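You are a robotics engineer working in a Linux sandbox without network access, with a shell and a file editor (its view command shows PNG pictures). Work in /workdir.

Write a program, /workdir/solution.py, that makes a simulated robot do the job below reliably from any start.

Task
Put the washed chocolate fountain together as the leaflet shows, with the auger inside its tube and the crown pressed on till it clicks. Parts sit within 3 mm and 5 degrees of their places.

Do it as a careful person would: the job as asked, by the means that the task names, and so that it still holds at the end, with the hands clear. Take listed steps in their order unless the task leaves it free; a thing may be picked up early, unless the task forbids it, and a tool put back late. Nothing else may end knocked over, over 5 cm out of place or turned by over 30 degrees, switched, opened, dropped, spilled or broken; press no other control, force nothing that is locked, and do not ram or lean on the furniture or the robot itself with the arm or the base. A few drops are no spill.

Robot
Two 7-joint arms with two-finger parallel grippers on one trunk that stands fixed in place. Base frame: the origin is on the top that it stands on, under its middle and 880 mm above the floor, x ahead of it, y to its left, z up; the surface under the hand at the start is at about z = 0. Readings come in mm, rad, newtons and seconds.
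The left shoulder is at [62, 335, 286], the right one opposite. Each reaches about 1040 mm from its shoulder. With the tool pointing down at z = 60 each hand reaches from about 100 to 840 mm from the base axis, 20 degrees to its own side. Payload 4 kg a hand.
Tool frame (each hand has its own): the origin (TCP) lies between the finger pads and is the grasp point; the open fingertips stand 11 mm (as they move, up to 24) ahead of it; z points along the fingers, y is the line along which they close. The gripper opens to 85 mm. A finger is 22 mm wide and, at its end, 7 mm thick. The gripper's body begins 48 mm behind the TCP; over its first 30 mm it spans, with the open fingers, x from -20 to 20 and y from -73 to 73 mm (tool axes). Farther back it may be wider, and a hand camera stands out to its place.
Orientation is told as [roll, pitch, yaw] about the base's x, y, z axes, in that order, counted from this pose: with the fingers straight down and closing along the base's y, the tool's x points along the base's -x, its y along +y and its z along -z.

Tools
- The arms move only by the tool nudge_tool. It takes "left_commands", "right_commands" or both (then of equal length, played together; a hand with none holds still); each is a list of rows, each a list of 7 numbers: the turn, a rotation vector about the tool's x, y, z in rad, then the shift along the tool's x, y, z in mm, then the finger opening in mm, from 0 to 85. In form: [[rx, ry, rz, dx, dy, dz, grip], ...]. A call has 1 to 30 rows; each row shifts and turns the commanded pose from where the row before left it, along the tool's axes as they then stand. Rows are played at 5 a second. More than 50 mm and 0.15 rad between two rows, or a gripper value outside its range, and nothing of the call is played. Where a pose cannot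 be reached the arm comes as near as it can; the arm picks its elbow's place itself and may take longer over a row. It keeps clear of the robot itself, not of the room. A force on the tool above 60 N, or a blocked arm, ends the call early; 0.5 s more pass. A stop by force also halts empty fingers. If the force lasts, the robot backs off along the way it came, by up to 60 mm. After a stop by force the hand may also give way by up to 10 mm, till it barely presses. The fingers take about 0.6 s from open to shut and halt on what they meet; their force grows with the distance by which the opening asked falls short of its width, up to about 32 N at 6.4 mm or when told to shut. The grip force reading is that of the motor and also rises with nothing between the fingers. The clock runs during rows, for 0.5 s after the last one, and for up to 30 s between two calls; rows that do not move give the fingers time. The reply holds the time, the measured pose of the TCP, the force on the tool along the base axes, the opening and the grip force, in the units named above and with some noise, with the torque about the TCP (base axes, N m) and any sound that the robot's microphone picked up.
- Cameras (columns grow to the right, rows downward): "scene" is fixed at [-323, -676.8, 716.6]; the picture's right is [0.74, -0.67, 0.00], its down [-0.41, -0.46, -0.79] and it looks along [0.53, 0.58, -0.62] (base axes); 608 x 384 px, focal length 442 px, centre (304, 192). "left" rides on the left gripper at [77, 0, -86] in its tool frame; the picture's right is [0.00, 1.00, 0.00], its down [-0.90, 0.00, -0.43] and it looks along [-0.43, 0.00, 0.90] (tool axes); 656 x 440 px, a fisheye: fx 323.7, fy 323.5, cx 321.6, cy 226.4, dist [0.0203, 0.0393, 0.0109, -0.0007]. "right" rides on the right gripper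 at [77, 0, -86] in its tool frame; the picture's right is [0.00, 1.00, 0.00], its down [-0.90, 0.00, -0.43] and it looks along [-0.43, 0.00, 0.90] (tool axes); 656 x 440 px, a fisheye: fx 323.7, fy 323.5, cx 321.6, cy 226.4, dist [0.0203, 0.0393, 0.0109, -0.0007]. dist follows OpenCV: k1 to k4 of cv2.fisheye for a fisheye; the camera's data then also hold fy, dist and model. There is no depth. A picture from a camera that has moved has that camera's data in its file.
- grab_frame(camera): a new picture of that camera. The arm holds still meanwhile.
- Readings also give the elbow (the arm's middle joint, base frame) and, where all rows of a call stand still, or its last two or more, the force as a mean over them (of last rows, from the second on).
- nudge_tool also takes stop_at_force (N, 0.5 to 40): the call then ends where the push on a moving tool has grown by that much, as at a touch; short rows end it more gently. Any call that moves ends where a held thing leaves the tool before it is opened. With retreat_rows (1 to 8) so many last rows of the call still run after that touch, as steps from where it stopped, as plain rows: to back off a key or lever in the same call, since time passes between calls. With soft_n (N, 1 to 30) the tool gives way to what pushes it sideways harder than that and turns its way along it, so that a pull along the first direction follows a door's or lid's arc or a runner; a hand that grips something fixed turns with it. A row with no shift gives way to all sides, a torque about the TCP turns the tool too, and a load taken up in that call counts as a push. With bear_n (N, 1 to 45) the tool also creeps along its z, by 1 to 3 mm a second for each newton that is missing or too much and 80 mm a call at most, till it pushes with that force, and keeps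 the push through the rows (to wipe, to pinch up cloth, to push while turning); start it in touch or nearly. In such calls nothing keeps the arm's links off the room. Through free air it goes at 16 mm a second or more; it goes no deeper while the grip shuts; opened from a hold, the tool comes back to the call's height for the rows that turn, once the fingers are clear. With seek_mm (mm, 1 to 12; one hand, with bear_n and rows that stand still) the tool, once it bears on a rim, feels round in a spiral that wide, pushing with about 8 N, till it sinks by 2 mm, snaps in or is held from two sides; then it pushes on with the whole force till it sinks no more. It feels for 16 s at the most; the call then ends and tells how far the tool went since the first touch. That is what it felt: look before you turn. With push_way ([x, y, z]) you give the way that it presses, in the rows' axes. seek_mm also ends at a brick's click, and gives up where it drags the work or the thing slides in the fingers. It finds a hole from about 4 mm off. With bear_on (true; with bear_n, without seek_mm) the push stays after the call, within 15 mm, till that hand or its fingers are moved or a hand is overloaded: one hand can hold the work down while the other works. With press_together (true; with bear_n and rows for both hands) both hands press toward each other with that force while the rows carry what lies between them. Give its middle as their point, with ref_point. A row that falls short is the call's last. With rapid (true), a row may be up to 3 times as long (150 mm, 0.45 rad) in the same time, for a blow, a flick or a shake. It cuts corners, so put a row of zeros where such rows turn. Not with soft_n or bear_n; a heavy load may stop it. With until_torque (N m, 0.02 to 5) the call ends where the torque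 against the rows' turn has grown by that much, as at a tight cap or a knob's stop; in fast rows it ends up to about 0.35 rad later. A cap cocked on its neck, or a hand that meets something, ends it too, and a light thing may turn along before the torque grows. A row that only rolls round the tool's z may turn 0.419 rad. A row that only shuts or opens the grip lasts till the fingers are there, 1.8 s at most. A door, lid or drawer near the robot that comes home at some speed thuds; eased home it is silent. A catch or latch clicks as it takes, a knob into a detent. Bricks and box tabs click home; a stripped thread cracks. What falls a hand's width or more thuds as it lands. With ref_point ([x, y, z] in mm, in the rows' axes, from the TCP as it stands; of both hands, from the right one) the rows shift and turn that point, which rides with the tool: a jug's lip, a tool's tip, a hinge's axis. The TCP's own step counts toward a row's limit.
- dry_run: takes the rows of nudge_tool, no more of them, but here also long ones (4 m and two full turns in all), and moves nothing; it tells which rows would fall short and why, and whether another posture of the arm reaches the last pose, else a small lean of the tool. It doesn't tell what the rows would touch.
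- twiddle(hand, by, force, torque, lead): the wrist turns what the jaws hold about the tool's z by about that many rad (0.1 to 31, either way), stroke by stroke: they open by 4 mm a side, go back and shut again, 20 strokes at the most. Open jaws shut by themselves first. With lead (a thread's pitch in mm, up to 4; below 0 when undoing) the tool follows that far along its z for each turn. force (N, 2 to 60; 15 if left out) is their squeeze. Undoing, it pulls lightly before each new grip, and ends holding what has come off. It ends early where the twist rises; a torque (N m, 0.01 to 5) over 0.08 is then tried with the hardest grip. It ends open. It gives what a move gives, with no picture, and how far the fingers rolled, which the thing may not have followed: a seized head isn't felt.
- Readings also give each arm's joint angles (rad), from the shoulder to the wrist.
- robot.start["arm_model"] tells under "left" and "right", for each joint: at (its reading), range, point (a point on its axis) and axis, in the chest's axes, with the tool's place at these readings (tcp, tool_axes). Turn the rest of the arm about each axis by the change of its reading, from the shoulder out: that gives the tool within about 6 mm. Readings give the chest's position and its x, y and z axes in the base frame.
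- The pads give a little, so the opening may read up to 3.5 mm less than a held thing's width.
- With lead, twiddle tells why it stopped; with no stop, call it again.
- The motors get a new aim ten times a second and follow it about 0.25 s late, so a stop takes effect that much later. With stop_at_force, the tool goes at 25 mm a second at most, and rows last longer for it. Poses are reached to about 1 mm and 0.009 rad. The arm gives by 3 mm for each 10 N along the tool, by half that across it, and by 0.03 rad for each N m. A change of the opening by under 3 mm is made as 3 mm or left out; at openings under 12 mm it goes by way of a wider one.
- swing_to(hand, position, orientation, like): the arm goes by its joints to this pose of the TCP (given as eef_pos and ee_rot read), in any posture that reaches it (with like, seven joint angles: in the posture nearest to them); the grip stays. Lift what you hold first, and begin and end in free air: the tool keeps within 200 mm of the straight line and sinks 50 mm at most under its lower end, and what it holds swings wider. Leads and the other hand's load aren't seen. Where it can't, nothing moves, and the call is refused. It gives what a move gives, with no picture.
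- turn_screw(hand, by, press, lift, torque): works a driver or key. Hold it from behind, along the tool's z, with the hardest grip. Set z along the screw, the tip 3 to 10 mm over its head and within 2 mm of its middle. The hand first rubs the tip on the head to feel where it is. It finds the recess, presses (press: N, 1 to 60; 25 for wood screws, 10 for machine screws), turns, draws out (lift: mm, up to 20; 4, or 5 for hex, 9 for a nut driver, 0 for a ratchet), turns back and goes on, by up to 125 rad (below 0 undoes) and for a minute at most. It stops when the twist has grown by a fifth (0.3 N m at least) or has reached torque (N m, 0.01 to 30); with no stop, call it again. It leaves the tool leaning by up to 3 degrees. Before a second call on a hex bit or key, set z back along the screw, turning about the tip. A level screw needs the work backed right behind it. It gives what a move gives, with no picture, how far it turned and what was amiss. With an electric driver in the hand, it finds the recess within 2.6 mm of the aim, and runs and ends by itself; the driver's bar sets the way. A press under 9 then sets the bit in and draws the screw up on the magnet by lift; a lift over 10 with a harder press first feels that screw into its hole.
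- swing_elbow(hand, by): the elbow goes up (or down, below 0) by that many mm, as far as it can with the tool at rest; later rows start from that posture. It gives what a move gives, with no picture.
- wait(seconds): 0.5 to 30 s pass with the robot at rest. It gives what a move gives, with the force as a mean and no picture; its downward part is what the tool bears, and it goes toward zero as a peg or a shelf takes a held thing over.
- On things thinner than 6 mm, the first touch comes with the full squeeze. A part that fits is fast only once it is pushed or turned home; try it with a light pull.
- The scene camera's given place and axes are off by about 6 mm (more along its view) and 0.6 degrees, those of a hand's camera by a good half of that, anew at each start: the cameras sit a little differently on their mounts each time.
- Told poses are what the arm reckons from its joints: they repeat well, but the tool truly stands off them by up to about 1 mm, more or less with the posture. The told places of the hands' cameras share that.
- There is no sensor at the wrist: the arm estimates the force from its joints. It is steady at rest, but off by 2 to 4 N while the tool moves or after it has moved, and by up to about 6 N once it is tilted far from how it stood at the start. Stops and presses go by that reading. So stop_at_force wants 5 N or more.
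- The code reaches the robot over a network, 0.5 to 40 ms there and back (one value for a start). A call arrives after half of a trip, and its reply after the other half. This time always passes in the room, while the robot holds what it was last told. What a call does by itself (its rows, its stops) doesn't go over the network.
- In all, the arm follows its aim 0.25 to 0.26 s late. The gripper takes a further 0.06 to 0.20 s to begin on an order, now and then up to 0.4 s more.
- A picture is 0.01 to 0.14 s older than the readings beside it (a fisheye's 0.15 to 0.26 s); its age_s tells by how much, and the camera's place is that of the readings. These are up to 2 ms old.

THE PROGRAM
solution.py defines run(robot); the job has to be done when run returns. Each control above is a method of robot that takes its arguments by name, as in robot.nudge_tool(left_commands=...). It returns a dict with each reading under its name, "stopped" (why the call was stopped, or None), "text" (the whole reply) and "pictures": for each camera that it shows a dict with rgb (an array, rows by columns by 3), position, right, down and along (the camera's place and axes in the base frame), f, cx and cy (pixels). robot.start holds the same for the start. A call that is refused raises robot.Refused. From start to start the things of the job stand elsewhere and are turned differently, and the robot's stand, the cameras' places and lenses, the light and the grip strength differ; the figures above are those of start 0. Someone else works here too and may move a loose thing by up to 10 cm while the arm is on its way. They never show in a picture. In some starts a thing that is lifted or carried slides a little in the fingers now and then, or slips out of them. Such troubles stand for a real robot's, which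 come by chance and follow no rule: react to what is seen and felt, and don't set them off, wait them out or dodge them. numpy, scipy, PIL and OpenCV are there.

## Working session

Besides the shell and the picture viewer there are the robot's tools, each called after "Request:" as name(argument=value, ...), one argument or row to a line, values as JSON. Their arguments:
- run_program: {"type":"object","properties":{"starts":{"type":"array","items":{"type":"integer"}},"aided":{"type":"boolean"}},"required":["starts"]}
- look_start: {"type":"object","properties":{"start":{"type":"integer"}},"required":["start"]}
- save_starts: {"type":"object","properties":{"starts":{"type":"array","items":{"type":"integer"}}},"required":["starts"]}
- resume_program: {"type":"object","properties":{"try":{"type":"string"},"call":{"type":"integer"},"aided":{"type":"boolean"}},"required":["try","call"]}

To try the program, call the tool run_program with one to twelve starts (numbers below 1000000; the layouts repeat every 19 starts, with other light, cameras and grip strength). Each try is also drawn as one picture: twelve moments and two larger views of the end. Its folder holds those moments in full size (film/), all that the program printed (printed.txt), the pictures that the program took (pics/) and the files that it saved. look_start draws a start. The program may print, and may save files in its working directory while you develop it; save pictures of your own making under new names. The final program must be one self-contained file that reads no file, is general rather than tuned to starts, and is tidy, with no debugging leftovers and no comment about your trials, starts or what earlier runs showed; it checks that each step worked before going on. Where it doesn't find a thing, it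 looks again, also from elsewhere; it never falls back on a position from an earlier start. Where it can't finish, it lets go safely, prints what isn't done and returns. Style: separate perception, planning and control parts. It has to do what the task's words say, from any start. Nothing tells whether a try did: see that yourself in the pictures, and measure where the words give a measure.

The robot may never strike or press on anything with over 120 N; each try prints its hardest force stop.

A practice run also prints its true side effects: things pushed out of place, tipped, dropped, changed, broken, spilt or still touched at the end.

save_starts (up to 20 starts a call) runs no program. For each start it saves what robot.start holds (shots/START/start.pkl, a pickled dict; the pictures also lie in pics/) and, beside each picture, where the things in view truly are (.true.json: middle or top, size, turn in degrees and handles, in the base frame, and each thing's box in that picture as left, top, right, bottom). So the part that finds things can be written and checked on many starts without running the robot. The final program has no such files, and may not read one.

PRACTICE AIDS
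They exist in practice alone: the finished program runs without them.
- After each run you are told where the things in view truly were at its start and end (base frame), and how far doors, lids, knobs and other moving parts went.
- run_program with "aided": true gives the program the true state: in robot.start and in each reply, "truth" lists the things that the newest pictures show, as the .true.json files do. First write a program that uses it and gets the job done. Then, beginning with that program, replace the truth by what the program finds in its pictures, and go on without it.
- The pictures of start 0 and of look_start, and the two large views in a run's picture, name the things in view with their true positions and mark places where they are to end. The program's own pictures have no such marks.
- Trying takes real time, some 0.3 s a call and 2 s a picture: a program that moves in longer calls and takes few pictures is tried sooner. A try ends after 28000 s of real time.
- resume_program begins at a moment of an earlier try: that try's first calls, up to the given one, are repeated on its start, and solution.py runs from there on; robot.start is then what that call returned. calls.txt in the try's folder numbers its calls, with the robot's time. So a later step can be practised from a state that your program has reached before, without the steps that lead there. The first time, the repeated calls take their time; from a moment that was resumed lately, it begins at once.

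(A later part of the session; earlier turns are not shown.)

Request:
run_program(
  starts=[71,72,73,74,75,84,87,88],
)

```text
start 71: the program ran to its end; ended at 568 s after 404 calls; force stops 0; side effects: none; picture: runs/028_start71/film.png
truly, at the start (base frame, mm): fountain motor base middle [346.0, -23.0, 40.0], turned 170.0 degrees; fountain bowl middle [290.0, -217.0, 16.0], turned 179.0 degrees; fountain auger middle [261.0, -444.0, 76.0], turned -89.0 degrees; fountain tube middle [324.0, -466.0, 79.0], turned -178.0 degrees; spacer collar middle [233.0, 432.0, 15.0], turned 85.0 degrees; large fountain tier middle [397.0, 358.0, 23.0], turned 102.0 degrees; middle fountain tier middle [400.0, 205.0, 23.0], turned -90.0 degrees; small fountain tier middle [228.0, 313.0, 22.0], turned 143.0 degrees; fountain crown middle [280.0, 185.0, 20.0], turned -90.0 degrees; fountain peg board middle [306.0, -443.0, 14.0], turned -89.0 degrees; beaker middle [450.0, -560.0, 55.0], turned -90.0 degrees; small shallow steel pan middle [560.0, -400.0, 33.0], turned -90.0 degrees; fountain tier board middle [345.0, 290.0, 4.0], turned -90.0 degrees; spray bottle trigger middle [633.0, -594.0, 225.0], turned to -0.0 degrees (shut 0.0, open 20.0); spray bottle middle [620.0, -560.0, 135.0], turned 110.0 degrees; highball glass middle [480.0, -690.0, 73.0], turned -90.0 degrees
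truly, at the end (base frame, mm): fountain motor base middle [347.0, -23.0, 40.0], turned 170.0 degrees; fountain bowl middle [346.0, -23.0, 71.0], turned -136.0 degrees; fountain auger middle [346.0, -23.0, 127.0], turned 4.0 degrees; fountain tube middle [345.0, -23.0, 130.0], turned -110.0 degrees; large fountain tier middle [345.0, -23.0, 114.0], turned 77.0 degrees; middle fountain tier middle [345.0, -23.0, 144.0], turned -151.0 degrees; small fountain tier middle [345.0, -23.0, 174.0], turned 42.0 degrees; fountain crown middle [345.0, -23.0, 203.0], turned -148.0 degrees; hardness meter middle [247.0, -673.0, 9.0], turned -93.0 degrees; hardness meter power button middle [243.0, -754.0, 22.0], slid to -0.0 (shut 0.0, open 4.0); probe thermometer middle [327.0, -673.0, 9.0], turned -86.0 degrees; probe thermometer power button middle [332.0, -754.0, 22.0], slid to -0.0 (shut 0.0, open 4.0); beaker middle [450.0, -560.0, 55.0], turned -90.0 degrees; fountain peg board middle [306.0, -443.0, 14.0], turned -89.0 degrees; highball glass middle [480.0, -690.0, 73.0], turned -90.0 degrees; wiping cloth middle [281.0, -921.0, 1.0], its own corners [[216.0, -806.0, 1.0], [212.0, -1026.0, 2.0], [224.0, -1032.0, 3.0], [220.0, -812.0, 3.0]], 53% lying open
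truly, parts that move: spray bottle trigger turns from 0 (shut) to 20 (open) degrees: -0 at the start, -0 to -0 on the way, -0 at the end; hardness meter power button slides from 0 (shut) to 4 (open) mm: -0 at the start, -0 to -0 on the way, -0 at the end; probe thermometer power button slides from 0 (shut) to 4 (open) mm: -0 at the start, -0 to -0 on the way, -0 at the end; spoon drawer slides from 0 (shut) to 368 (open) mm: 0 at the start, 0 to 0 on the way, 0 at the end; fork drawer slides from 0 (shut) to 368 (open) mm: 0 at the start, 0 to 0 on the way, 0 at the end
Trouble: the spacer collar did not go onto its place
The fountain is put together.

start 72: the program ran to its end; ended at 434 s after 269 calls; force stops 0; side effects: none; picture: runs/028_start72/film.png
truly, at the start (base frame, mm): fountain motor base middle [267.0, 24.0, 40.0], turned -102.0 degrees; fountain bowl middle [288.0, -190.0, 16.0], turned -98.0 degrees; fountain auger middle [276.0, -429.0, 76.0], turned -66.0 degrees; fountain tube middle [350.0, -355.0, 79.0], turned 117.0 degrees; spacer collar middle [256.0, 431.0, 16.0], turned 3.0 degrees; large fountain tier middle [385.0, 363.0, 23.0], turned -86.0 degrees; middle fountain tier middle [409.0, 205.0, 23.0], turned -86.0 degrees; small fountain tier middle [275.0, 306.0, 23.0], turned -105.0 degrees; fountain crown middle [308.0, 171.0, 20.0], turned 54.0 degrees; fountain peg board middle [317.0, -411.0, 14.0], turned -66.0 degrees; beaker middle [450.0, -560.0, 55.0], turned -90.0 degrees; chocolate fountain leaflet middle [580.0, 300.0, 133.0], turned -90.0 degrees; small shallow steel pan middle [560.0, -400.0, 33.0], turned -90.0 degrees; spray bottle trigger middle [633.0, -594.0, 225.0], turned to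 -0.0 degrees (shut 0.0, open 20.0); spray bottle middle [620.0, -560.0, 135.0], turned 110.0 degrees; highball glass middle [480.0, -690.0, 73.0], turned -90.0 degrees
truly, at the end (base frame, mm): fountain motor base middle [267.0, 24.0, 40.0], turned -102.0 degrees; fountain bowl middle [267.0, 25.0, 71.0], turned 13.0 degrees; fountain auger middle [267.0, 25.0, 127.0], turned -47.0 degrees; fountain tube middle [267.0, 24.0, 130.0], turned 178.0 degrees; spacer collar middle [267.0, 24.0, 89.0], turned -105.0 degrees; large fountain tier middle [267.0, 25.0, 114.0], turned -125.0 degrees; middle fountain tier middle [267.0, 25.0, 144.0], turned -146.0 degrees; small fountain tier middle [268.0, 24.0, 174.0], turned -169.0 degrees; fountain crown middle [267.0, 24.0, 203.0], turned 4.0 degrees; hardness meter middle [247.0, -673.0, 9.0], turned -93.0 degrees; hardness meter power button middle [243.0, -754.0, 22.0], slid to -0.0 (shut 0.0, open 4.0); probe thermometer middle [327.0, -673.0, 9.0], turned -86.0 degrees; probe thermometer power button middle [332.0, -754.0, 22.0], slid to -0.0 (shut 0.0, open 4.0); beaker middle [450.0, -560.0, 55.0], turned -90.0 degrees; highball glass middle [480.0, -690.0, 73.0], turned -90.0 degrees; fountain peg board middle [317.0, -411.0, 14.0], turned -66.0 degrees
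truly, parts that move: spray bottle trigger turns from 0 (shut) to 20 (open) degrees: -0 at the start, -0 to -0 on the way, -0 at the end; hardness meter power button slides from 0 (shut) to 4 (open) mm: -0 at the start, -0 to -0 on the way, -0 at the end; probe thermometer power button slides from 0 (shut) to 4 (open) mm: -0 at the start, -0 to -0 on the way, -0 at the end; spoon drawer slides from 0 (shut) to 368 (open) mm: 0 at the start, 0 to 0 on the way, 0 at the end; fork drawer slides from 0 (shut) to 368 (open) mm: 0 at the start, 0 to 0 on the way, 0 at the end
The fountain is put together.

start 73: the program ran to its end; ended at 545 s after 324 calls; force stops 0; side effects: none; picture: runs/028_start73/film.png
truly, at the start (base frame, mm): fountain motor base middle [277.0, 34.0, 40.0], turned -94.0 degrees; fountain bowl middle [294.0, -193.0, 16.0], turned 128.0 degrees; fountain auger middle [279.0, -404.0, 76.0], turned -91.0 degrees; fountain tube middle [343.0, -539.0, 17.0], turned 178.0 degrees; spacer collar middle [233.0, 427.0, 18.0], turned 45.0 degrees; large fountain tier middle [370.0, 370.0, 23.0], turned -89.0 degrees; middle fountain tier middle [386.0, 210.0, 23.0], turned -89.0 degrees; small fountain tier middle [246.0, 299.0, 23.0], turned 102.0 degrees; fountain crown middle [266.0, 188.0, 20.0], turned -89.0 degrees; fountain peg board middle [324.0, -404.0, 14.0], turned -91.0 degrees; beaker middle [450.0, -560.0, 55.0], turned -90.0 degrees; small shallow steel pan middle [560.0, -400.0, 33.0], turned -90.0 degrees; fountain tier board middle [329.0, 294.0, 4.0], turned -89.0 degrees; spray bottle trigger middle [633.0, -594.0, 225.0], turned to -0.0 degrees (shut 0.0, open 20.0); spray bottle middle [620.0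, -560.0, 135.0], turned 110.0 degrees; highball glass middle [480.0, -690.0, 73.0], turned -90.0 degrees
truly, at the end (base frame, mm): fountain motor base middle [277.0, 34.0, 40.0], turned -94.0 degrees; fountain bowl middle [277.0, 35.0, 71.0], turned -36.0 degrees; fountain auger middle [277.0, 35.0, 127.0], turned -89.0 degrees; fountain tube middle [277.0, 35.0, 130.0], turned 166.0 degrees; large fountain tier middle [277.0, 34.0, 114.0], turned -165.0 degrees; middle fountain tier middle [277.0, 36.0, 144.0], turned -165.0 degrees; small fountain tier middle [277.0, 35.0, 174.0], turned -10.0 degrees; fountain crown middle [277.0, 35.0, 203.0], turned -152.0 degrees; hardness meter middle [247.0, -673.0, 9.0], turned -93.0 degrees; hardness meter power button middle [243.0, -754.0, 22.0], slid to -0.0 (shut 0.0, open 4.0); probe thermometer middle [325.0, -672.0, 9.0], turned -91.0 degrees; probe thermometer power button middle [323.0, -753.0, 22.0], slid to -0.0 (shut 0.0, open 4.0); beaker middle [450.0, -560.0, 55.0], turned -90.0 degrees; highball glass middle [480.0, -690.0, 73.0], turned -90.0 degrees; fountain peg board middle [324.0, -405.0, 14.0], turned -91.0 degrees; spray bottle trigger middle [633.0, -594.0, 225.0], turned to -0.0 degrees (shut 0.0, open 20.0)
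truly, parts that move: spray bottle trigger turns from 0 (shut) to 20 (open) degrees: -0 at the start, -0 to -0 on the way, -0 at the end; hardness meter power button slides from 0 (shut) to 4 (open) mm: -0 at the start, -0 to -0 on the way, -0 at the end; probe thermometer power button slides from 0 (shut) to 4 (open) mm: -0 at the start, -0 to -0 on the way, -0 at the end; spoon drawer slides from 0 (shut) to 368 (open) mm: 0 at the start, 0 to 0 on the way, 0 at the end; fork drawer slides from 0 (shut) to 368 (open) mm: 0 at the start, 0 to 0 on the way, 0 at the end
Trouble: the bowl is not where it was
Trouble: the fingers did not close on the tube alone
Trouble: the tube slipped out of the right hand
The fountain is put together.

start 74: the program ran to its end; ended at 437 s after 265 calls; force stops 0; side effects: none; picture: runs/028_start74/film.png
truly, at the start (base frame, mm): fountain motor base middle [335.0, 2.0, 40.0], turned -85.0 degrees; fountain bowl middle [266.0, -232.0, 16.0], turned -72.0 degrees; fountain auger middle [258.0, -405.0, 76.0], turned -102.0 degrees; fountain tube middle [298.0, -435.0, 79.0], turned -101.0 degrees; spacer collar middle [230.0, 410.0, 16.0], turned 140.0 degrees; large fountain tier middle [384.0, 354.0, 23.0], turned -100.0 degrees; middle fountain tier middle [369.0, 195.0, 23.0], turned -100.0 degrees; small fountain tier middle [262.0, 284.0, 23.0], turned -103.0 degrees; fountain crown middle [247.0, 196.0, 20.0], turned -100.0 degrees; beaker middle [450.0, -560.0, 55.0], turned -90.0 degrees; fountain peg board middle [302.0, -414.0, 14.0], turned -102.0 degrees; small shallow steel pan middle [560.0, -400.0, 33.0], turned -90.0 degrees; spray bottle middle [620.0, -560.0, 135.0], turned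 110.0 degrees; highball glass middle [480.0, -690.0, 73.0], turned -90.0 degrees; fountain tier board middle [329.0, 288.0, 4.0], turned -100.0 degrees; chocolate fountain leaflet middle [580.0, 300.0, 133.0], turned -90.0 degrees
truly, at the end (base frame, mm): fountain motor base middle [335.0, 2.0, 40.0], turned -85.0 degrees; fountain bowl middle [336.0, 2.0, 71.0], turned -39.0 degrees; fountain auger middle [336.0, 2.0, 127.0], turned -1.0 degrees; fountain tube middle [336.0, 1.0, 130.0], turned 0.0 degrees; spacer collar middle [336.0, 2.0, 89.0], turned 19.0 degrees; large fountain tier middle [336.0, 1.0, 114.0], turned -139.0 degrees; middle fountain tier middle [336.0, 1.0, 144.0], turned -148.0 degrees; small fountain tier middle [336.0, 1.0, 174.0], turned -167.0 degrees; fountain crown middle [336.0, 1.0, 203.0], turned 178.0 degrees; hardness meter middle [247.0, -673.0, 9.0], turned -93.0 degrees; hardness meter power button middle [243.0, -754.0, 22.0], slid to -0.0 (shut 0.0, open 4.0); probe thermometer middle [327.0, -673.0, 9.0], turned -86.0 degrees; probe thermometer power button middle [332.0, -754.0, 22.0], slid to -0.0 (shut 0.0, open 4.0); beaker middle [450.0, -560.0, 55.0], turned -90.0 degrees; fountain peg board middle [302.0, -414.0, 14.0], turned -102.0 degrees; highball glass middle [480.0, -690.0, 73.0], turned -90.0 degrees
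truly, parts that move: hardness meter power button slides from 0 (shut) to 4 (open) mm: -0 at the start, -0 to -0 on the way, -0 at the end; probe thermometer power button slides from 0 (shut) to 4 (open) mm: -0 at the start, -0 to -0 on the way, -0 at the end; spray bottle trigger turns from 0 (shut) to 20 (open) degrees: -0 at the start, -0 to -0 on the way, -0 at the end; spoon drawer slides from 0 (shut) to 368 (open) mm: 0 at the start, 0 to 0 on the way, 0 at the end; fork drawer slides from 0 (shut) to 368 (open) mm: 0 at the start, 0 to 0 on the way, 0 at the end
The fountain is put together.

start 75: the program ran to its end; ended at 517 s after 299 calls; force stops 0; side effects: none; picture: runs/028_start75/film.png
truly, at the start (base frame, mm): fountain motor base middle [258.0, 40.0, 40.0], turned -98.0 degrees; fountain bowl middle [258.0, -218.0, 16.0], turned -50.0 degrees; fountain auger middle [285.0, -400.0, 76.0], turned -90.0 degrees; fountain tube middle [352.0, -483.0, 71.0], turned 52.0 degrees; spacer collar middle [232.0, 424.0, 15.0], turned 15.0 degrees; large fountain tier middle [404.0, 391.0, 23.0], turned 180.0 degrees; middle fountain tier middle [380.0, 202.0, 23.0], turned -18.0 degrees; small fountain tier middle [251.0, 304.0, 23.0], turned 50.0 degrees; fountain crown middle [280.0, 185.0, 20.0], turned -90.0 degrees; fountain peg board middle [330.0, -400.0, 14.0], turned -90.0 degrees; beaker middle [450.0, -560.0, 55.0], turned -90.0 degrees; small shallow steel pan middle [560.0, -400.0, 33.0], turned -90.0 degrees; spray bottle middle [620.0, -560.0, 135.0], turned 110.0 degrees; fountain tier board middle [345.0, 290.0, 4.0], turned -90.0 degrees; highball glass middle [480.0, -690.0, 73.0], turned -90.0 degrees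; probe thermometer middle [327.0, -673.0, 9.0], turned -86.0 degrees
truly, at the end (base frame, mm): fountain motor base middle [258.0, 40.0, 40.0], turned -98.0 degrees; fountain bowl middle [258.0, 39.0, 71.0], turned -16.0 degrees; fountain auger middle [258.0, 39.0, 127.0], turned -68.0 degrees; fountain tube middle [257.0, 39.0, 130.0], turned 84.0 degrees; spacer collar middle [257.0, 40.0, 89.0], turned -121.0 degrees; large fountain tier middle [257.0, 39.0, 114.0], turned 120.0 degrees; middle fountain tier middle [257.0, 39.0, 144.0], turned -49.0 degrees; small fountain tier middle [257.0, 39.0, 174.0], turned -56.0 degrees; fountain crown middle [257.0, 39.0, 203.0], turned -167.0 degrees; hardness meter middle [247.0, -673.0, 9.0], turned -93.0 degrees; hardness meter power button middle [243.0, -754.0, 22.0], slid to -0.0 (shut 0.0, open 4.0); probe thermometer middle [327.0, -673.0, 9.0], turned -86.0 degrees; probe thermometer power button middle [332.0, -754.0, 22.0], slid to -0.0 (shut 0.0, open 4.0); beaker middle [450.0, -560.0, 55.0], turned -90.0 degrees; highball glass middle [480.0, -690.0, 73.0], turned -90.0 degrees; fountain peg board middle [330.0, -400.0, 14.0], turned -90.0 degrees
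truly, parts that move: hardness meter power button slides from 0 (shut) to 4 (open) mm: -0 at the start, -0 to -0 on the way, -0 at the end; probe thermometer power button slides from 0 (shut) to 4 (open) mm: -0 at the start, -0 to -0 on the way, -0 at the end; spray bottle trigger turns from 0 (shut) to 20 (open) degrees: -0 at the start, -0 to -0 on the way, -0 at the end; spoon drawer slides from 0 (shut) to 368 (open) mm: 0 at the start, 0 to 0 on the way, 0 at the end; fork drawer slides from 0 (shut) to 368 (open) mm: 0 at the start, 0 to 0 on the way, 0 at the end
Trouble: the large tier slipped out of the right hand
The fountain is put together.

start 84: the program ran to its end; ended at 3494 s after 1277 calls; force stops 0; side effects: cf tube on the floor; picture: runs/028_start84/film.png
truly, at the start (base frame, mm): fountain motor base middle [292.0, 107.0, 40.0], turned -87.0 degrees; fountain bowl middle [346.0, -95.0, 16.0], turned 0.0 degrees; fountain auger middle [243.0, -353.0, 76.0], turned -61.0 degrees; fountain tube middle [366.0, -436.0, 16.0], turned 25.0 degrees; spacer collar middle [275.0, 450.0, 18.0], turned -147.0 degrees; large fountain tier middle [391.0, 518.0, 22.0], turned -77.0 degrees; middle fountain tier middle [391.0, 281.0, 23.0], turned -90.0 degrees; small fountain tier middle [271.0, 366.0, 23.0], turned -90.0 degrees; fountain crown middle [271.0, 261.0, 20.0], turned -90.0 degrees; beaker middle [457.0, -478.0, 55.0], turned -63.0 degrees; highball glass middle [480.0, -590.0, 73.0], turned -90.0 degrees; fountain peg board middle [282.0, -331.0, 14.0], turned -61.0 degrees; spray bottle trigger middle [633.0, -494.0, 225.0], turned to -0.0 degrees (shut 0.0, open 20.0); probe thermometer middle [327.0, -573.0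, 9.0], turned -86.0 degrees; spray bottle middle [620.0, -460.0, 135.0], turned 110.0 degrees; hardness meter middle [247.0, -573.0, 9.0], turned -93.0 degrees
truly, at the end (base frame, mm): fountain motor base middle [292.0, 107.0, 40.0], turned -87.0 degrees; fountain bowl middle [293.0, 107.0, 71.0], turned 49.0 degrees; fountain auger middle [292.0, 107.0, 127.0], turned 53.0 degrees; spacer collar middle [275.0, 450.0, 18.0], turned -147.0 degrees; large fountain tier middle [391.0, 518.0, 22.0], turned -77.0 degrees; middle fountain tier middle [391.0, 281.0, 23.0], turned -90.0 degrees; small fountain tier middle [271.0, 366.0, 23.0], turned -90.0 degrees; fountain crown middle [271.0, 261.0, 20.0], turned -90.0 degrees; hardness meter power button middle [243.0, -654.0, 22.0], slid to -0.0 (shut 0.0, open 4.0); hardness meter middle [247.0, -573.0, 9.0], turned -93.0 degrees; probe thermometer power button middle [332.0, -654.0, 22.0], slid to -0.0 (shut 0.0, open 4.0); probe thermometer middle [327.0, -573.0, 9.0], turned -86.0 degrees; highball glass middle [480.0, -590.0, 73.0], turned -90.0 degrees; wiping cloth middle [281.0, -821.0, 1.0], its own corners [[216.0, -706.0, 1.0], [212.0, -926.0, 2.0], [224.0, -932.0, 3.0], [220.0, -712.0, 3.0]], 53% lying open; beaker middle [457.0, -478.0, 55.0], turned -63.0 degrees; fountain tier board middle [336.0, 366.0, 4.0], turned -90.0 degrees
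truly, parts that move: spray bottle trigger turns from 0 (shut) to 20 (open) degrees: -0 at the start, -0 to -0 on the way, -0 at the end; hardness meter power button slides from 0 (shut) to 4 (open) mm: -0 at the start, -0 to -0 on the way, -0 at the end; probe thermometer power button slides from 0 (shut) to 4 (open) mm: -0 at the start, -0 to -0 on the way, -0 at the end; spoon drawer slides from 0 (shut) to 368 (open) mm: 0 at the start, 0 to 0 on the way, -0 at the end; fork drawer slides from 0 (shut) to 368 (open) mm: 0 at the start, 0 to 0 on the way, 0 at the end
Trouble: the tube slipped out of the right hand
Trouble: the tube is not where it was
Trouble: the tube is not where it was
Trouble: the tube was not found
Trouble: the tube was not found
Trouble: the tube was not found
Trouble: the tube was not found
Trouble: the tube was not found
Trouble: the tube was not found
Trouble: the tube was not found
Trouble: the tube was not found
Trouble: the tube was not found
Trouble: the tube is not where it was
Trouble: the tube was not found
Trouble: the tube was not found
Trouble: the tube was not found
Trouble: the tube was not found
Trouble: the tube was not found
Trouble: the tube is not where it was
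Trouble: the tube was not found
Trouble: the tube was not found
Trouble: the tube was not found
Trouble: the fingers did not close on the tube alone
Trouble: the tube was not found
Not done: the tube is not fitted; the spacer collar is not fitted; the large tier is not fitted; the middle tier is not fitted; the small tier is not fitted; the crown is not fitted; the crown has not clicked home

start 87: the program ran to its end; ended at 680 s after 390 calls; force stops 0; side effects: none; picture: runs/028_start87/film.png
truly, at the start (base frame, mm): fountain motor base middle [289.0, 15.0, 40.0], turned -95.0 degrees; fountain bowl middle [278.0, -168.0, 16.0], turned 86.0 degrees; fountain auger middle [302.0, -410.0, 76.0], turned -76.0 degrees; fountain tube middle [363.0, -534.0, 16.0], turned 12.0 degrees; spacer collar middle [225.0, 380.0, 17.0], turned -4.0 degrees; large fountain tier middle [382.0, 374.0, 23.0], turned -88.0 degrees; middle fountain tier middle [372.0, 186.0, 23.0], turned 179.0 degrees; small fountain tier middle [278.0, 295.0, 23.0], turned -88.0 degrees; fountain crown middle [243.0, 186.0, 20.0], turned -34.0 degrees; fountain peg board middle [345.0, -399.0, 14.0], turned -76.0 degrees; beaker middle [450.0, -560.0, 55.0], turned -90.0 degrees; fountain tier board middle [343.0, 297.0, 4.0], turned -88.0 degrees; small shallow steel pan middle [560.0, -400.0, 33.0], turned -90.0 degrees; spray bottle trigger middle [633.0, -594.0, 225.0], turned to -0.0 degrees (shut 0.0, open 20.0); spray bottle middle [620.0, -560.0, 135.0], turned 110.0 degrees; highball glass middle [480.0, -690.0, 73.0], turned -90.0 degrees
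truly, at the end (base frame, mm): fountain motor base middle [289.0, 15.0, 40.0], turned -95.0 degrees; fountain bowl middle [289.0, 15.0, 71.0], turned 151.0 degrees; fountain auger middle [289.0, 14.0, 127.0], turned -73.0 degrees; fountain tube middle [289.0, 14.0, 130.0], turned -52.0 degrees; large fountain tier middle [289.0, 14.0, 114.0], turned -141.0 degrees; middle fountain tier middle [289.0, 14.0, 144.0], turned 140.0 degrees; small fountain tier middle [289.0, 14.0, 174.0], turned 160.0 degrees; fountain crown middle [289.0, 14.0, 203.0], turned -105.0 degrees; hardness meter middle [247.0, -673.0, 9.0], turned -93.0 degrees; hardness meter power button middle [243.0, -754.0, 22.0], slid to -0.0 (shut 0.0, open 4.0); probe thermometer middle [327.0, -673.0, 9.0], turned -86.0 degrees; probe thermometer power button middle [332.0, -754.0, 22.0], slid to -0.0 (shut 0.0, open 4.0); beaker middle [450.0, -560.0, 55.0], turned -90.0 degrees; highball glass middle [480.0, -690.0, 73.0], turned -90.0 degrees; fountain peg board middle [345.0, -399.0, 14.0], turned -76.0 degrees; spray bottle trigger middle [633.0, -594.0, 225.0], turned to -0.0 degrees (shut 0.0, open 20.0)
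truly, parts that move: spray bottle trigger turns from 0 (shut) to 20 (open) degrees: -0 at the start, -0 to -0 on the way, -0 at the end; hardness meter power button slides from 0 (shut) to 4 (open) mm: -0 at the start, -0 to -0 on the way, -0 at the end; probe thermometer power button slides from 0 (shut) to 4 (open) mm: -0 at the start, -0 to -0 on the way, -0 at the end; spoon drawer slides from 0 (shut) to 368 (open) mm: 0 at the start, 0 to 0 on the way, 0 at the end; fork drawer slides from 0 (shut) to 368 (open) mm: 0 at the start, 0 to 0 on the way, 0 at the end
Trouble: the tube slipped out of the right hand
Trouble: the tube slipped out of the left hand
The fountain is put together.

start 88: the program ran to its end; ended at 512 s after 306 calls; force stops 0; side effects: none; picture: runs/028_start88/film.png
truly, at the start (base frame, mm): fountain motor base middle [285.0, 17.0, 40.0], turned 97.0 degrees; fountain bowl middle [267.0, -180.0, 16.0], turned 77.0 degrees; fountain auger middle [273.0, -385.0, 76.0], turned -83.0 degrees; fountain tube middle [250.0, -229.0, 39.0], turned 18.0 degrees; spacer collar middle [258.0, 418.0, 18.0], turned -94.0 degrees; large fountain tier middle [388.0, 394.0, 23.0], turned -7.0 degrees; middle fountain tier middle [373.0, 214.0, 23.0], turned -94.0 degrees; small fountain tier middle [260.0, 307.0, 23.0], turned -94.0 degrees; fountain crown middle [261.0, 181.0, 20.0], turned 10.0 degrees; beaker middle [450.0, -560.0, 55.0], turned -90.0 degrees; fountain peg board middle [318.0, -380.0, 14.0], turned -83.0 degrees; small shallow steel pan middle [560.0, -400.0, 33.0], turned -90.0 degrees; spray bottle middle [620.0, -560.0, 135.0], turned 110.0 degrees; highball glass middle [480.0, -690.0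, 73.0], turned -90.0 degrees; probe thermometer middle [327.0, -673.0, 9.0], turned -86.0 degrees; chocolate fountain leaflet middle [580.0, 287.0, 133.0], turned -89.0 degrees
truly, at the end (base frame, mm): fountain motor base middle [285.0, 17.0, 40.0], turned 97.0 degrees; fountain bowl middle [284.0, 17.0, 71.0], turned 127.0 degrees; fountain auger middle [285.0, 17.0, 127.0], turned -93.0 degrees; fountain tube middle [284.0, 16.0, 130.0], turned -63.0 degrees; spacer collar middle [284.0, 17.0, 89.0], turned -176.0 degrees; large fountain tier middle [284.0, 17.0, 114.0], turned -57.0 degrees; middle fountain tier middle [284.0, 17.0, 144.0], turned -118.0 degrees; small fountain tier middle [283.0, 16.0, 174.0], turned -177.0 degrees; fountain crown middle [284.0, 16.0, 203.0], turned -76.0 degrees; hardness meter middle [247.0, -673.0, 9.0], turned -93.0 degrees; hardness meter power button middle [243.0, -754.0, 22.0], slid to -0.0 (shut 0.0, open 4.0); probe thermometer middle [327.0, -673.0, 9.0], turned -86.0 degrees; probe thermometer power button middle [332.0, -754.0, 22.0], slid to -0.0 (shut 0.0, open 4.0); beaker middle [450.0, -560.0, 55.0], turned -90.0 degrees; highball glass middle [480.0, -690.0, 73.0], turned -90.0 degrees; fountain peg board middle [318.0, -380.0, 14.0], turned -83.0 degrees
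truly, parts that move: hardness meter power button slides from 0 (shut) to 4 (open) mm: -0 at the start, -0 to -0 on the way, -0 at the end; probe thermometer power button slides from 0 (shut) to 4 (open) mm: -0 at the start, -0 to -0 on the way, -0 at the end; spray bottle trigger turns from 0 (shut) to 20 (open) degrees: -0 at the start, -0 to -0 on the way, -0 at the end
Trouble: the bowl is not where it was
The fountain is put together.
```

```bash
cd /workdir; ls runs/028_start84/pics | grep png | sed -n 20,62p | tr '\n' ' '; echo; sed -n '88,175p' runs/028_start84/calls.txt | awk '{printf "%s:%s:%s ", $1,$2,substr($4,1,4)}'; echo; head -c 600 runs/028_start84/pics/$(ls runs/028_start84/pics | grep json | sed -n 25p)
```

```text
073_right.png 084_right.png 097_left.png 099_left.png 1002_left.png 1005_left.png 1007_left.png 1009_left.png 1013_right.png 1015_right.png 1017_right.png 1024_left.png 1034_left.png 1040_left.png 1042_left.png 1044_left.png 1046_left.png 1049_left.png 1051_left.png 1053_left.png 1055_left.png 1057_left.png 105_left.png 1061_left.png 1066_left.png 1069_left.png 1074_left.png 1077_left.png 107_left.png 1080_left.png 1083_left.png 1086_left.png 1092_left.png 1095_left.png 1100_left.png 1103_left.png 1105_left.png 1109_left.png 1111_left.png 1113_left.png 1117_right.png 111_left.png 1120_right.png 
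88:186.8:nudg 89:187.2:grab 90:188.1:nudg 91:188.8:nudg 92:189.6:nudg 93:190.3:nudg 94:191.8:nudg 95:192.7:nudg 96:194.8:nudg 97:195.9:nudg 98:197.2:nudg 99:201.9:nudg 100:205.2:swin 101:207.6:nudg 102:209.9:nudg 103:210.3:grab 104:223.2:nudg 105:224.9:nudg 106:226.0:nudg 107:229.5:nudg 108:232.7:nudg 109:235.9:swin 110:239.4:swin 111:242.8:swin 112:243.6:nudg 113:243.9:grab 114:245.2:nudg 115:245.5:grab 116:246.4:nudg 117:249.4:nudg 118:250.1:nudg 119:251.4:nudg 120:253.1:nudg 121:253.5:grab 122:256.5:nudg 123:258.9:nudg 124:261.5:nudg 125:263.8:nudg 126:265.7:nudg 127:266.1:grab 128:267.5:nudg 129:268.6:nudg 130:269.4:nudg 131:270.1:nudg 132:270.8:nudg 133:273.1:nudg 134:274.4:nudg 135:275.9:nudg 136:284.5:nudg 137:287.7:nudg 138:291.1:swin 139:293.6:swin 140:299.3:nudg 141:301.0:nudg 142:301.4:grab 143:304.5:nudg 144:307.5:swin 145:310.5:swin 146:311.2:nudg 147:311.6:grab 148:312.9:nudg 149:313.2:grab 150:314.2:nudg 151:317.1:nudg 152:318.9:nudg 153:320.5:nudg 154:320.8:grab 155:324.5:swin 156:327.7:swin 157:328.6:nudg 158:330.1:nudg 159:335.1:swin 160:339.9:swin 161:340.3:grab 162:343.6:nudg 163:345.4:nudg 164:345.7:grab 165:360.1:nudg 166:360.4:grab 167:365.4:nudg 168:369.2:nudg 169:369.5:grab 170:376.9:nudg 171:381.7:swin 172:389.7:swin 173:390.1:grab 174:393.7:nudg 175:394.1:grab 
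{"position": [369.3, 643.1, 347.8], "right": [0.2571, -0.9664, 0.0], "down": [-0.9362, -0.249, -0.2481], "along": [0.2397, 0.0637, -0.9687], "f": 323.7, "cx": 321.6, "cy": 226.4, "fy": 323.5, "dist": [0.0203, 0.0393, 0.0109, -0.0007], "model": "fisheye", "age_s": 0.227}
```

```bash
cd /workdir && ls && ls runs | tail -20 && cmp solution.py dev/solution_026.py && echo same && wc -l src/*.py
```

```text
build.sh
dev
lib.py
mont.py
pics
runs
shots
solution.py
src
start0
truth.py
v
026_start61
026_start62
026_start63
026_start64
027_start38
027_start42
027_start65
027_start66
027_start67
027_start68
027_start69
027_start70
028_start71
028_start72
028_start73
028_start74
028_start75
028_start84
028_start87
028_start88
same
    90 src/00_head.py
   138 src/10_shapes.py
    49 src/11_kit.py
   194 src/20_camera.py
   355 src/30_find.py
   306 src/40_kin.py
    35 src/45_plan.py
   252 src/46_transfer.py
    55 src/50_scene.py
   179 src/60_hand.py
    68 src/62_arms.py
   201 src/64_scout.py
   294 src/70_job.py
  2216 total
```

```bash
cd /workdir && ls runs/028_start84 runs/028_start84/pics | head -60; cat runs/028_start84/printed.txt | head -40; sed -n 140,185p runs/028_start84/calls.txt | cut -c1-200
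```

```text
runs/028_start84:
calls.txt
film
film.png
pics
printed.txt
solution.py

runs/028_start84/pics:
000_left.json
000_left.png
000_right.json
000_right.png
000_scene.json
000_scene.png
006_left.json
006_left.png
008_left.json
008_left.png
011_left.json
011_left.png
013_left.json
013_left.png
018_left.json
018_left.png
025_right.json
025_right.png
027_right.json
027_right.png
029_right.json
029_right.png
034_right.json
034_right.png
039_right.json
039_right.png
043_right.json
043_right.png
050_right.json
050_right.png
059_right.json
059_right.png
061_right.json
061_right.png
067_right.json
067_right.png
069_right.json
069_right.png
073_right.json
073_right.png
084_right.json
084_right.png
097_left.json
097_left.png
099_left.json
099_left.png
1002_left.json
1002_left.png
1005_left.json
1005_left.png
1007_left.json
Trouble: the tube slipped out of the right hand
Trouble: the tube is not where it was
Trouble: the tube is not where it was
Trouble: the tube was not found
Trouble: the tube was not found
Trouble: the tube was not found
Trouble: the tube was not found
Trouble: the tube was not found
Trouble: the tube was not found
Trouble: the tube was not found
Trouble: the tube was not found
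Trouble: the tube was not found
Trouble: the tube is not where it was
Trouble: the tube was not found
Trouble: the tube was not found
Trouble: the tube was not found
Trouble: the tube was not found
Trouble: the tube was not found
Trouble: the tube is not where it was
Trouble: the tube was not found
Trouble: the tube was not found
Trouble: the tube was not found
Trouble: the fingers did not close on the tube alone
Trouble: the tube was not found
Not done: the tube is not fitted; the spacer collar is not fitted; the large tier is not fitted; the middle tier is not fitted; the small tier is not fitted; the crown is not fitted; the crown has not clicked home
140 299.3 s nudge_tool
141 301.0 s nudge_tool
142 301.4 s grab_frame
143 304.5 s nudge_tool
144 307.5 s swing_to
145 310.5 s swing_to
146 311.2 s nudge_tool
147 311.6 s grab_frame
148 312.9 s nudge_tool
149 313.2 s grab_frame
150 314.2 s nudge_tool
151 317.1 s nudge_tool
152 318.9 s nudge_tool
153 320.5 s nudge_tool
154 320.8 s grab_frame
155 324.5 s swing_to
156 327.7 s swing_to
157 328.6 s nudge_tool
158 330.1 s nudge_tool
159 335.1 s swing_to
160 339.9 s swing_to
161 340.3 s grab_frame
162 343.6 s nudge_tool
163 345.4 s nudge_tool
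164 345.7 s grab_frame
165 360.1 s nudge_tool
166 360.4 s grab_frame
167 365.4 s nudge_tool
168 369.2 s nudge_tool
169 369.5 s grab_frame
170 376.9 s nudge_tool
171 381.7 s swing_to
172 389.7 s swing_to
173 390.1 s grab_frame
174 393.7 s nudge_tool
175 394.1 s grab_frame
176 399.1 s nudge_tool
177 401.7 s swing_to
178 404.4 s swing_to
179 404.8 s grab_frame
180 407.2 s nudge_tool
181 413.7 s nudge_tool
182 415.4 s nudge_tool
183 415.8 s grab_frame
184 424.1 s nudge_tool
185 424.5 s grab_frame
```

```bash
cd /workdir && cat src/00_head.py src/70_job.py
```

```text
"""Put a chocolate fountain together with two arms.

The leaflet's order: bowl on the motor base, auger on the drive pin, tube over the auger, then
spacer collar, large, middle and small tier over the tube, and the crown pressed on its top.

Every part is a body of revolution.  Its pose is found by fitting its outline to the edges in the
hand cameras' pictures.  All lengths are in mm, angles in rad, places in the robot's base frame.
"""
import itertools
import time
from collections import Counter
from contextlib import suppress
from dataclasses import dataclass, field, replace
from functools import partial

import cv2
import numpy as np
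from scipy.sparse.csgraph import dijkstra
from scipy.spatial.transform import Rotation

# ======================================================================================
# Geometry
# ======================================================================================

UP = np.array([0.0, 0.0, 1.0])
TOOL_DOWN = np.diag([-1.0, 1.0, -1.0])      # the tool's axes at roll = pitch = yaw = 0


def norm(v):
    return np.sqrt(np.einsum("...i,...i", v, v))


def unit(v):
    return v / np.maximum(norm(v), 1e-9)[..., None]


def angle_between(a, b):
    return np.arccos(np.clip(np.sum(a * b, axis=-1), -1.0, 1.0))


def turn(vector):
    """Rotation matrices for rotation vectors of any batch shape."""
    vector = np.asarray(vector, float)
    return Rotation.from_rotvec(vector.reshape(-1, 3)).as_matrix().reshape(vector.shape + (3,))


def turn_vector(matrix):
    """Rotation vectors for rotation matrices of any batch shape."""
    return Rotation.from_matrix(matrix.reshape(-1, 3, 3)).as_rotvec().reshape(matrix.shape[:-1])


def transposed(matrix):
    return np.swapaxes(matrix, -1, -2)


def apply(matrix, vector):
    return (matrix @ vector[..., None])[..., 0]


def basis(axis):
    """A frame (columns) whose z is the given axis."""
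    x, y, z = map(float, axis)
    sign = 1.0 if z >= 0 else -1.0
    a = -1 / (sign + z)
    return np.array([[1 + sign * x * x * a, x * y * a, x],
                     [sign * x * y * a, sign + y * y * a, y],
                     [-sign * x, -y, z]])


def shortest_turn(a, b):
    """The least rotation that takes direction a to direction b."""
    return turn(unit(np.cross(a, b)) * angle_between(a, b)[..., None])


def heading(azimuth):
    azimuth = np.asarray(azimuth, float)
    return np.stack([np.cos(azimuth), np.sin(azimuth), np.zeros_like(azimuth)], axis=-1)


def tool_axes(toward, up, lean):
    """Tool frame that points against `up`, leant by `lean` to `toward`, the camera's side."""
    c, s = np.cos(lean)[..., None], np.sin(lean)[..., None]
    x, z = toward * c + up * s, toward * s - up * c
    return np.stack([x, np.cross(z, x), z], axis=-1)


def fingertip(opening):
    """How far the fingertips stand ahead of the TCP; the fingers swing on 57 mm links."""
    return np.sqrt(57.15 ** 2 - (np.asarray(opening) / 2 - 5.3) ** 2) - 33.0



SEARCH_STEPS = [np.zeros(3)] * 2 + [r * heading(2.4 * k) for k, r in enumerate(np.linspace(0.8, 2.6, 14))]


class Job:
    """Puts the fountain together, part by part."""

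    MOST_STEPS = 30                                  # spent on one part before the job is given up

    def __init__(self, robot):
        self.scene = Scene()
        self.arms = Arms(robot, self.scene)
        self.scout = Scout(self.arms, self.scene)
        self.taken_from, self.failed_leans = {}, {shape: [] for shape in ORDER}
        self.dead_ends, self.presses = Counter(), 0
        self.crown_clicked = self.tube_has_lain = self.tube_upside_down = False

    def plan(self, body, sites):
        """The best hand to bring a part to one of the sites, and its ways."""
        plans = []
        for hand in sorted(self.arms.hands, key=lambda h: -h.sign * body.middle[1]):
            if not plans or plans[0][0] > 1.8:
                room = self.arms.cleared_room(hand, body.shape)
                ways = plan_pick(room, hand.q, body, sites, self.failed_leans[body.shape])
                if ways:
                    plans.append((ways[0][0] + 0.6 * (hand.sign * body.middle[1] < 0), hand, ways))
        if not plans:
            self.scene.snags.clear()
            self.dead_ends[body.shape] += 1
            raise NoWay(f"neither hand can take the {body.shape.name}")
        return min(plans, key=lambda plan: plan[0])[1:]

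    def pick(self, shape, sites):
        """Take a loose part so that it can be put on one of the sites, and lift it; gives hand and site."""
        try:
            hand, ways = self.plan(self.scene.loose[shape], sites)
            room = self.arms.use(hand, shape)
            hand.set_grip(shape.width + SPARE_OPENING)
            cost, _, grasp, site = ways[hand.travel(room, [way[1] for way in ways])]
            note('PICK', shape.name, hand.side, 'cost', cost, 'lean', grasp.lean, 'depth', grasp.depth, 'toward', grasp.toward, 'foot' * grasp.from_foot, 'low' * (grasp.run_up < 50), 'lay' * bool(site.lying))  #dbg
            self.failed_leans[shape].append(grasp.lean)
            self.grip(hand, grasp)
        except Trouble:
            self.scene.mislay(shape)
            raise
        body = self.scene.loose.pop(shape)
        held = body.in_tool(hand.tcp, hand.tool)
        hand.load = Body(shape, held.foot * [1, 0, 1], unit(held.axis * [1, 0, 1]))
        self.taken_from.setdefault(shape, body.middle * [1, 1, 0])
        self.scene.snags.clear()
        self.failed_leans[shape].clear()
        del self.dead_ends[shape]
        shift = way_out(body, self.scene.bodies)
        if shift[:2].any():
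            note('way out', shift)  #dbg
            hand.shift(shift)
        self.arms.lift(hand)
        return hand, site

    def grip(self, hand, grasp):
        """Close in on a loose part, looking at it twice on the way, and shut the fingers on it."""
        shape, shots = grasp.body.shape, []
        for back in grasp.stand_offs:
            hand.move(grasp.pose(back), length=30.0)
            shots.append(hand.shoot())
            grasp.body = self.scout.see_loose(grasp.body, shots)
        hand.move(grasp.pose(back - 3))
        tcp, tool = grasp.pose()
        if hand.feel(tcp - hand.tcp, 5.0) and norm(hand.tcp - tcp) > 5:
            self.scene.snags += [Body(SNAG, tip - 8 * UP) for tip in hand.fingertips]
            hand.move(grasp.pose(back))
            raise Trouble(f"the fingers met something on their way to the {shape.name}")
        note('at grip', (hand.tcp - tcp) @ tool)  #dbg
        if norm(hand.tcp - tcp) > 1.0:
            hand.move((tcp, tool))
        hand.set_grip(0)
        note('gripped', hand.opening, hand.force, (hand.tcp - tcp) @ tool)  #dbg
        excess = hand.opening - shape.width
        if not -4 < excess < 2.2:
            hand.set_grip(shape.width + SPARE_OPENING)
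            self.scene.snags += [Body(SNAG, tip - 8 * UP) for tip in hand.fingertips if excess > 0]
            hand.move(grasp.pose(back))
            raise Trouble(f"the fingers did not close on the {shape.name} alone")

    def carry(self, hand):
        """Bring a held part over the fountain, looking at the fountain on the way."""
        shape = hand.load.shape
        shot = self.scout.see_load(hand)
        room, site = self.arms.use(hand), self.scene.site(shape)
        goals = plan_approach(room, hand.q, shot, hand.load, site, self.scene.in_stack(shape.guide))
        hand.travel(room, goals)
        self.scout.see_stack([self.scout.see_load(hand)], shape.guide)
        hand.move(carrying_pose(hand.load, self.scene.site(shape).above(room), hand.tool), length=25.0)

    def lower(self, hand, site):
        """Lower a held part onto its site, feeling round for the way in where it catches."""
        shape, height = hand.load.shape, site.entry
        hand.move(carrying_pose(hand.load, site.at(height + 14), hand.tool), length=25.0)
        for count, step in enumerate(SEARCH_STEPS):
            met = False
            if count % 4 == 0 or count == 1:
                self.scout.see_load(hand)
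                met = hand.ease_down(*carrying_pose(hand.load, site.at(height + 3) + step, hand.tool))
            else:
                hand.shift(step - SEARCH_STEPS[count - 1])
            lowest = lowest_reach(hand.load, site)
            end = lowest - 4 * (lowest < site.foot[2] + 1)
            for level, length in ((max(height - 6, end), 2.0), (end + 12, 5.0), (end, 2.0)):
                left = hand.carried.foot[2] - level
                met = met or left > 1 and hand.feel(-left * UP, length)
            height = hand.carried.foot[2]
            note('LOWERED', shape.name, 'step', step, 'foot', hand.carried.foot - site.foot, 'lowest', lowest - site.foot[2])  #dbg
            if height < lowest + shape.slack + 0.4 * count or shape is CROWN and hand.heard_click:
                return
            if height > site.entry + 2:              # nothing stands that high: the part has slid down
                hand.load, height = hand.load.shifted((site.entry + 1 - height) * UP @ hand.tool), site.entry + 1
            hand.shift(4 * UP)
        raise Trouble(f"the {shape.name} did not go onto its place")

    def let_go(self, hand):
        shape, hand.load = hand.load.shape, None
        hand.set_grip(shape.width + SPARE_OPENING)

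    def spare_sites(self, body, lying=False):
        """Places on the counter for a part, best first: a long one is stood there, or else laid down."""
        shape = body.shape
        if not shape.long and shape in self.taken_from:
            return [Site(self.taken_from[shape], 22.0, [])]
        near_to = np.array([280.0, np.clip(body.middle[1], -280, 280), 0.0])
        if self.scene.in_stack(AUGER):
            near_to = (near_to + self.taken_from[BOWL]) / 2
        shots, sites = self.scout.view_counter(near_to, self.dead_ends[shape]), []
        for radius, count in ((shape.radius, 0 if lying else 4), (LYING.radius - 8, 3 * shape.long)):
            spots, flat = free_spots(shots, self.scene.bodies, radius, near_to)[:count], radius > shape.radius
            note('spots', radius, *spots)  #dbg
            sites += [Site(spot, 12.0, [], 0.4 * k + 3 * flat, flat) for k, spot in enumerate(spots)]
        if not sites:
            self.dead_ends[shape] += 1
            raise NoWay(f"there is no place to put the {shape.name} down")
        return sites

    def set_down(self, hand, sites):
        """Put a held part on the first of these places on the counter that the hand can reach."""
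        self.scout.see_load(hand)
        room = self.arms.use(hand)
        for site in [*sites, replace(sites[0], lying=True)]:
            goals, _ = plan_placing(room, hand.q, hand.load, site)
            if len(goals):
                break
        hand.travel(room, goals)
        self.scout.see_load(hand)
        held = site.standing(hand.load)
        hand.move(carrying_pose(held, site.at(site.entry + 18), hand.tool), length=25.0)
        if not hand.ease_down(*carrying_pose(held, site.at(site.entry), hand.tool)):
            hand.feel(-(site.entry + 8) * UP, 2.0)
        self.scene.loose[hand.load.shape] = levelled(hand.carried) or hand.carried
        note('SET DOWN', self.scene.loose[hand.load.shape])  #dbg
        self.let_go(hand)
        self.arms.lift(hand)

    def put_aside(self, shape, lying=False):
        hand, site = self.pick(shape, self.spare_sites(self.scene.loose[shape], lying))
        self.set_down(hand, [site])

    def take_apart(self):
        """One step toward turning the tube over: take the top part off; in the end lay the tube down."""
        scene = self.scene
        body = scene.loose_on_fountain()
        if not body and scene.in_stack(TUBE):
            body = scene.stack.pop()
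            scene.loose[body.shape] = body
        if body:
            self.put_aside(body.shape)
            return
        if scene.loose[TUBE].tilt < 1:
            self.put_aside(TUBE, lying=True)
        scene.loose[TUBE], self.tube_upside_down = scene.loose[TUBE].flipped(), False

    def fit_part(self, shape):
        """Fetch a part, put it on the fountain and see that it is home."""
        hand = next((hand for hand in self.arms.hands if hand.load), None)
        hand = hand or self.pick(shape, [self.scene.site(shape)])[0]
        self.carry(hand)
        site = self.scene.site(shape)
        hand.heard_click = False
        self.lower(hand, site)
        if shape is CROWN:
            hand.press(14.0)
            self.crown_clicked = hand.heard_click
        self.scene.mislay(shape, hand.carried)
        self.let_go(hand)
        self.arms.lift(hand, max(self.scene.floor(shape), site.entry, shape.seat + shape.height + 7))
        if shape is AUGER:                           # it shows faintly from here; its touch has told
            self.scene.seat(shape)
        else:
            self.scout.see_on_site(shape, [hand.shoot()], CLEAR, caught_too=False)

    def press_crown(self):
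        """Press the crown home with the corners of the fingertips on its rim."""
        site, opening = self.scene.site(CROWN), 2 * CROWN.radius - 10
        for hand, lean in itertools.product(sorted(self.arms.hands, key=lambda h: h.parked), LEANS[1:4]):
            axis = np.array([np.sin(lean), 0, -np.cos(lean)])
            under_tips = Body(CROWN, [-11, 0, fingertip(opening)] - CROWN.height * axis, axis)
            room = self.arms.use(hand)
            goals, _ = plan_placing(room.without(CROWN), hand.q, under_tips, site, 15 * axis)
            if len(goals):
                break
        hand.set_grip(opening)
        hand.travel(room, goals)
        self.scout.see_stack([hand.shoot()], CROWN)
        site = replace(site, foot=self.scene.in_stack(CROWN).foot)
        hand.heard_click = False
        if not hand.ease_down(*carrying_pose(under_tips, site.at(site.entry), hand.tool)):
            hand.feel(-(site.entry - CROWN.seat + 4) * UP, 2.0)
        hand.press(36.0)
        self.crown_clicked, self.presses = hand.heard_click, self.presses + 1
        # The crown clicks onto one end of the tube alone, and a fallen tube may have been stood wrongly.
        self.tube_upside_down = self.tube_has_lain and self.presses == 2 and not self.crown_clicked
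        hand.play(hand.rows([(hand.tcp + 8 * UP, hand.tool)], 2.0))
        self.arms.lift(hand, site.entry + CROWN.height + 7)

    def recover(self, keep=None):
        """After a trouble: see what the hands still hold, get clear, and set down all but `keep`."""
        for hand in self.arms.hands:
            if hand.load:
                with suppress(Trouble):
                    hand.set_grip(0)
                if hand.slipped:
                    self.scene.mislay(hand.load.shape, hand.carried)
                    self.let_go(hand)
            self.arms.lift(hand)
        for hand in self.arms.hands:
            if hand.load and hand.load.shape is not keep:
                self.set_down(hand, self.spare_sites(hand.carried))

    def step(self):
        """Do the next thing that is to be done."""
        scene = self.scene
        if scene.mislaid or not self.scout.surveyed:
            self.scout.catch_up()
        elif self.tube_upside_down:
            self.take_apart()
        elif not scene.unfitted:
            self.press_crown()
        elif fallen := scene.fallen_on(scene.unfitted[0]):
            self.tube_has_lain |= fallen[0] is TUBE
            self.put_aside(fallen[0])
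        else:
            self.fit_part(scene.unfitted[0])

    def work(self):
        """Do the job; after each trouble, get clear, look again and try anew."""
        steps, setbacks, troubled = Counter(), Counter(), False
        while self.scene.unfitted or not self.crown_clicked and self.presses < 4:
            shape = next(iter(self.scene.unfitted), None)
            steps[shape] += 1
            if steps[shape] > self.MOST_STEPS:
                return
            try:
                if troubled:
                    self.recover(keep=shape if setbacks[shape] % 2 and not self.tube_upside_down else None)
                troubled = False
                self.step()
            except TROUBLES as trouble:
                note('TROUBLE', trouble if isinstance(trouble, Trouble) else 'CRASH ' + traceback.format_exc()[-900:])  #dbg
                print("Trouble:", trouble)
                setbacks[shape] += 1
                troubled = True

    def finish(self):
        """Leave the hands empty and clear of the fountain, and tell what is not done."""
        for step in (self.recover, self.put_down_anywhere, *(partial(self.arms.park, h) for h in self.arms.hands)):
            try:
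                step()
            except TROUBLES as trouble:
                print("Trouble:", trouble)
        undone = [f"the {shape.name} is not fitted" for shape in self.scene.unfitted]
        undone += [] if self.crown_clicked else ["the crown has not clicked home"]
        print("Not done: " + "; ".join(undone) if undone else "The fountain is put together.")

    def put_down_anywhere(self):
        """Lower whatever is still held onto what lies under it, and let go."""
        for hand in self.arms.hands:
            if hand.load:
                hand.feel(-min(hand.carried.foot[2], hand.carried.top[2]) * UP, 5.0)
                self.let_go(hand)
                self.arms.lift(hand)


def run(robot):
    job = Job(robot)
    job.work()
    job.finish()
```

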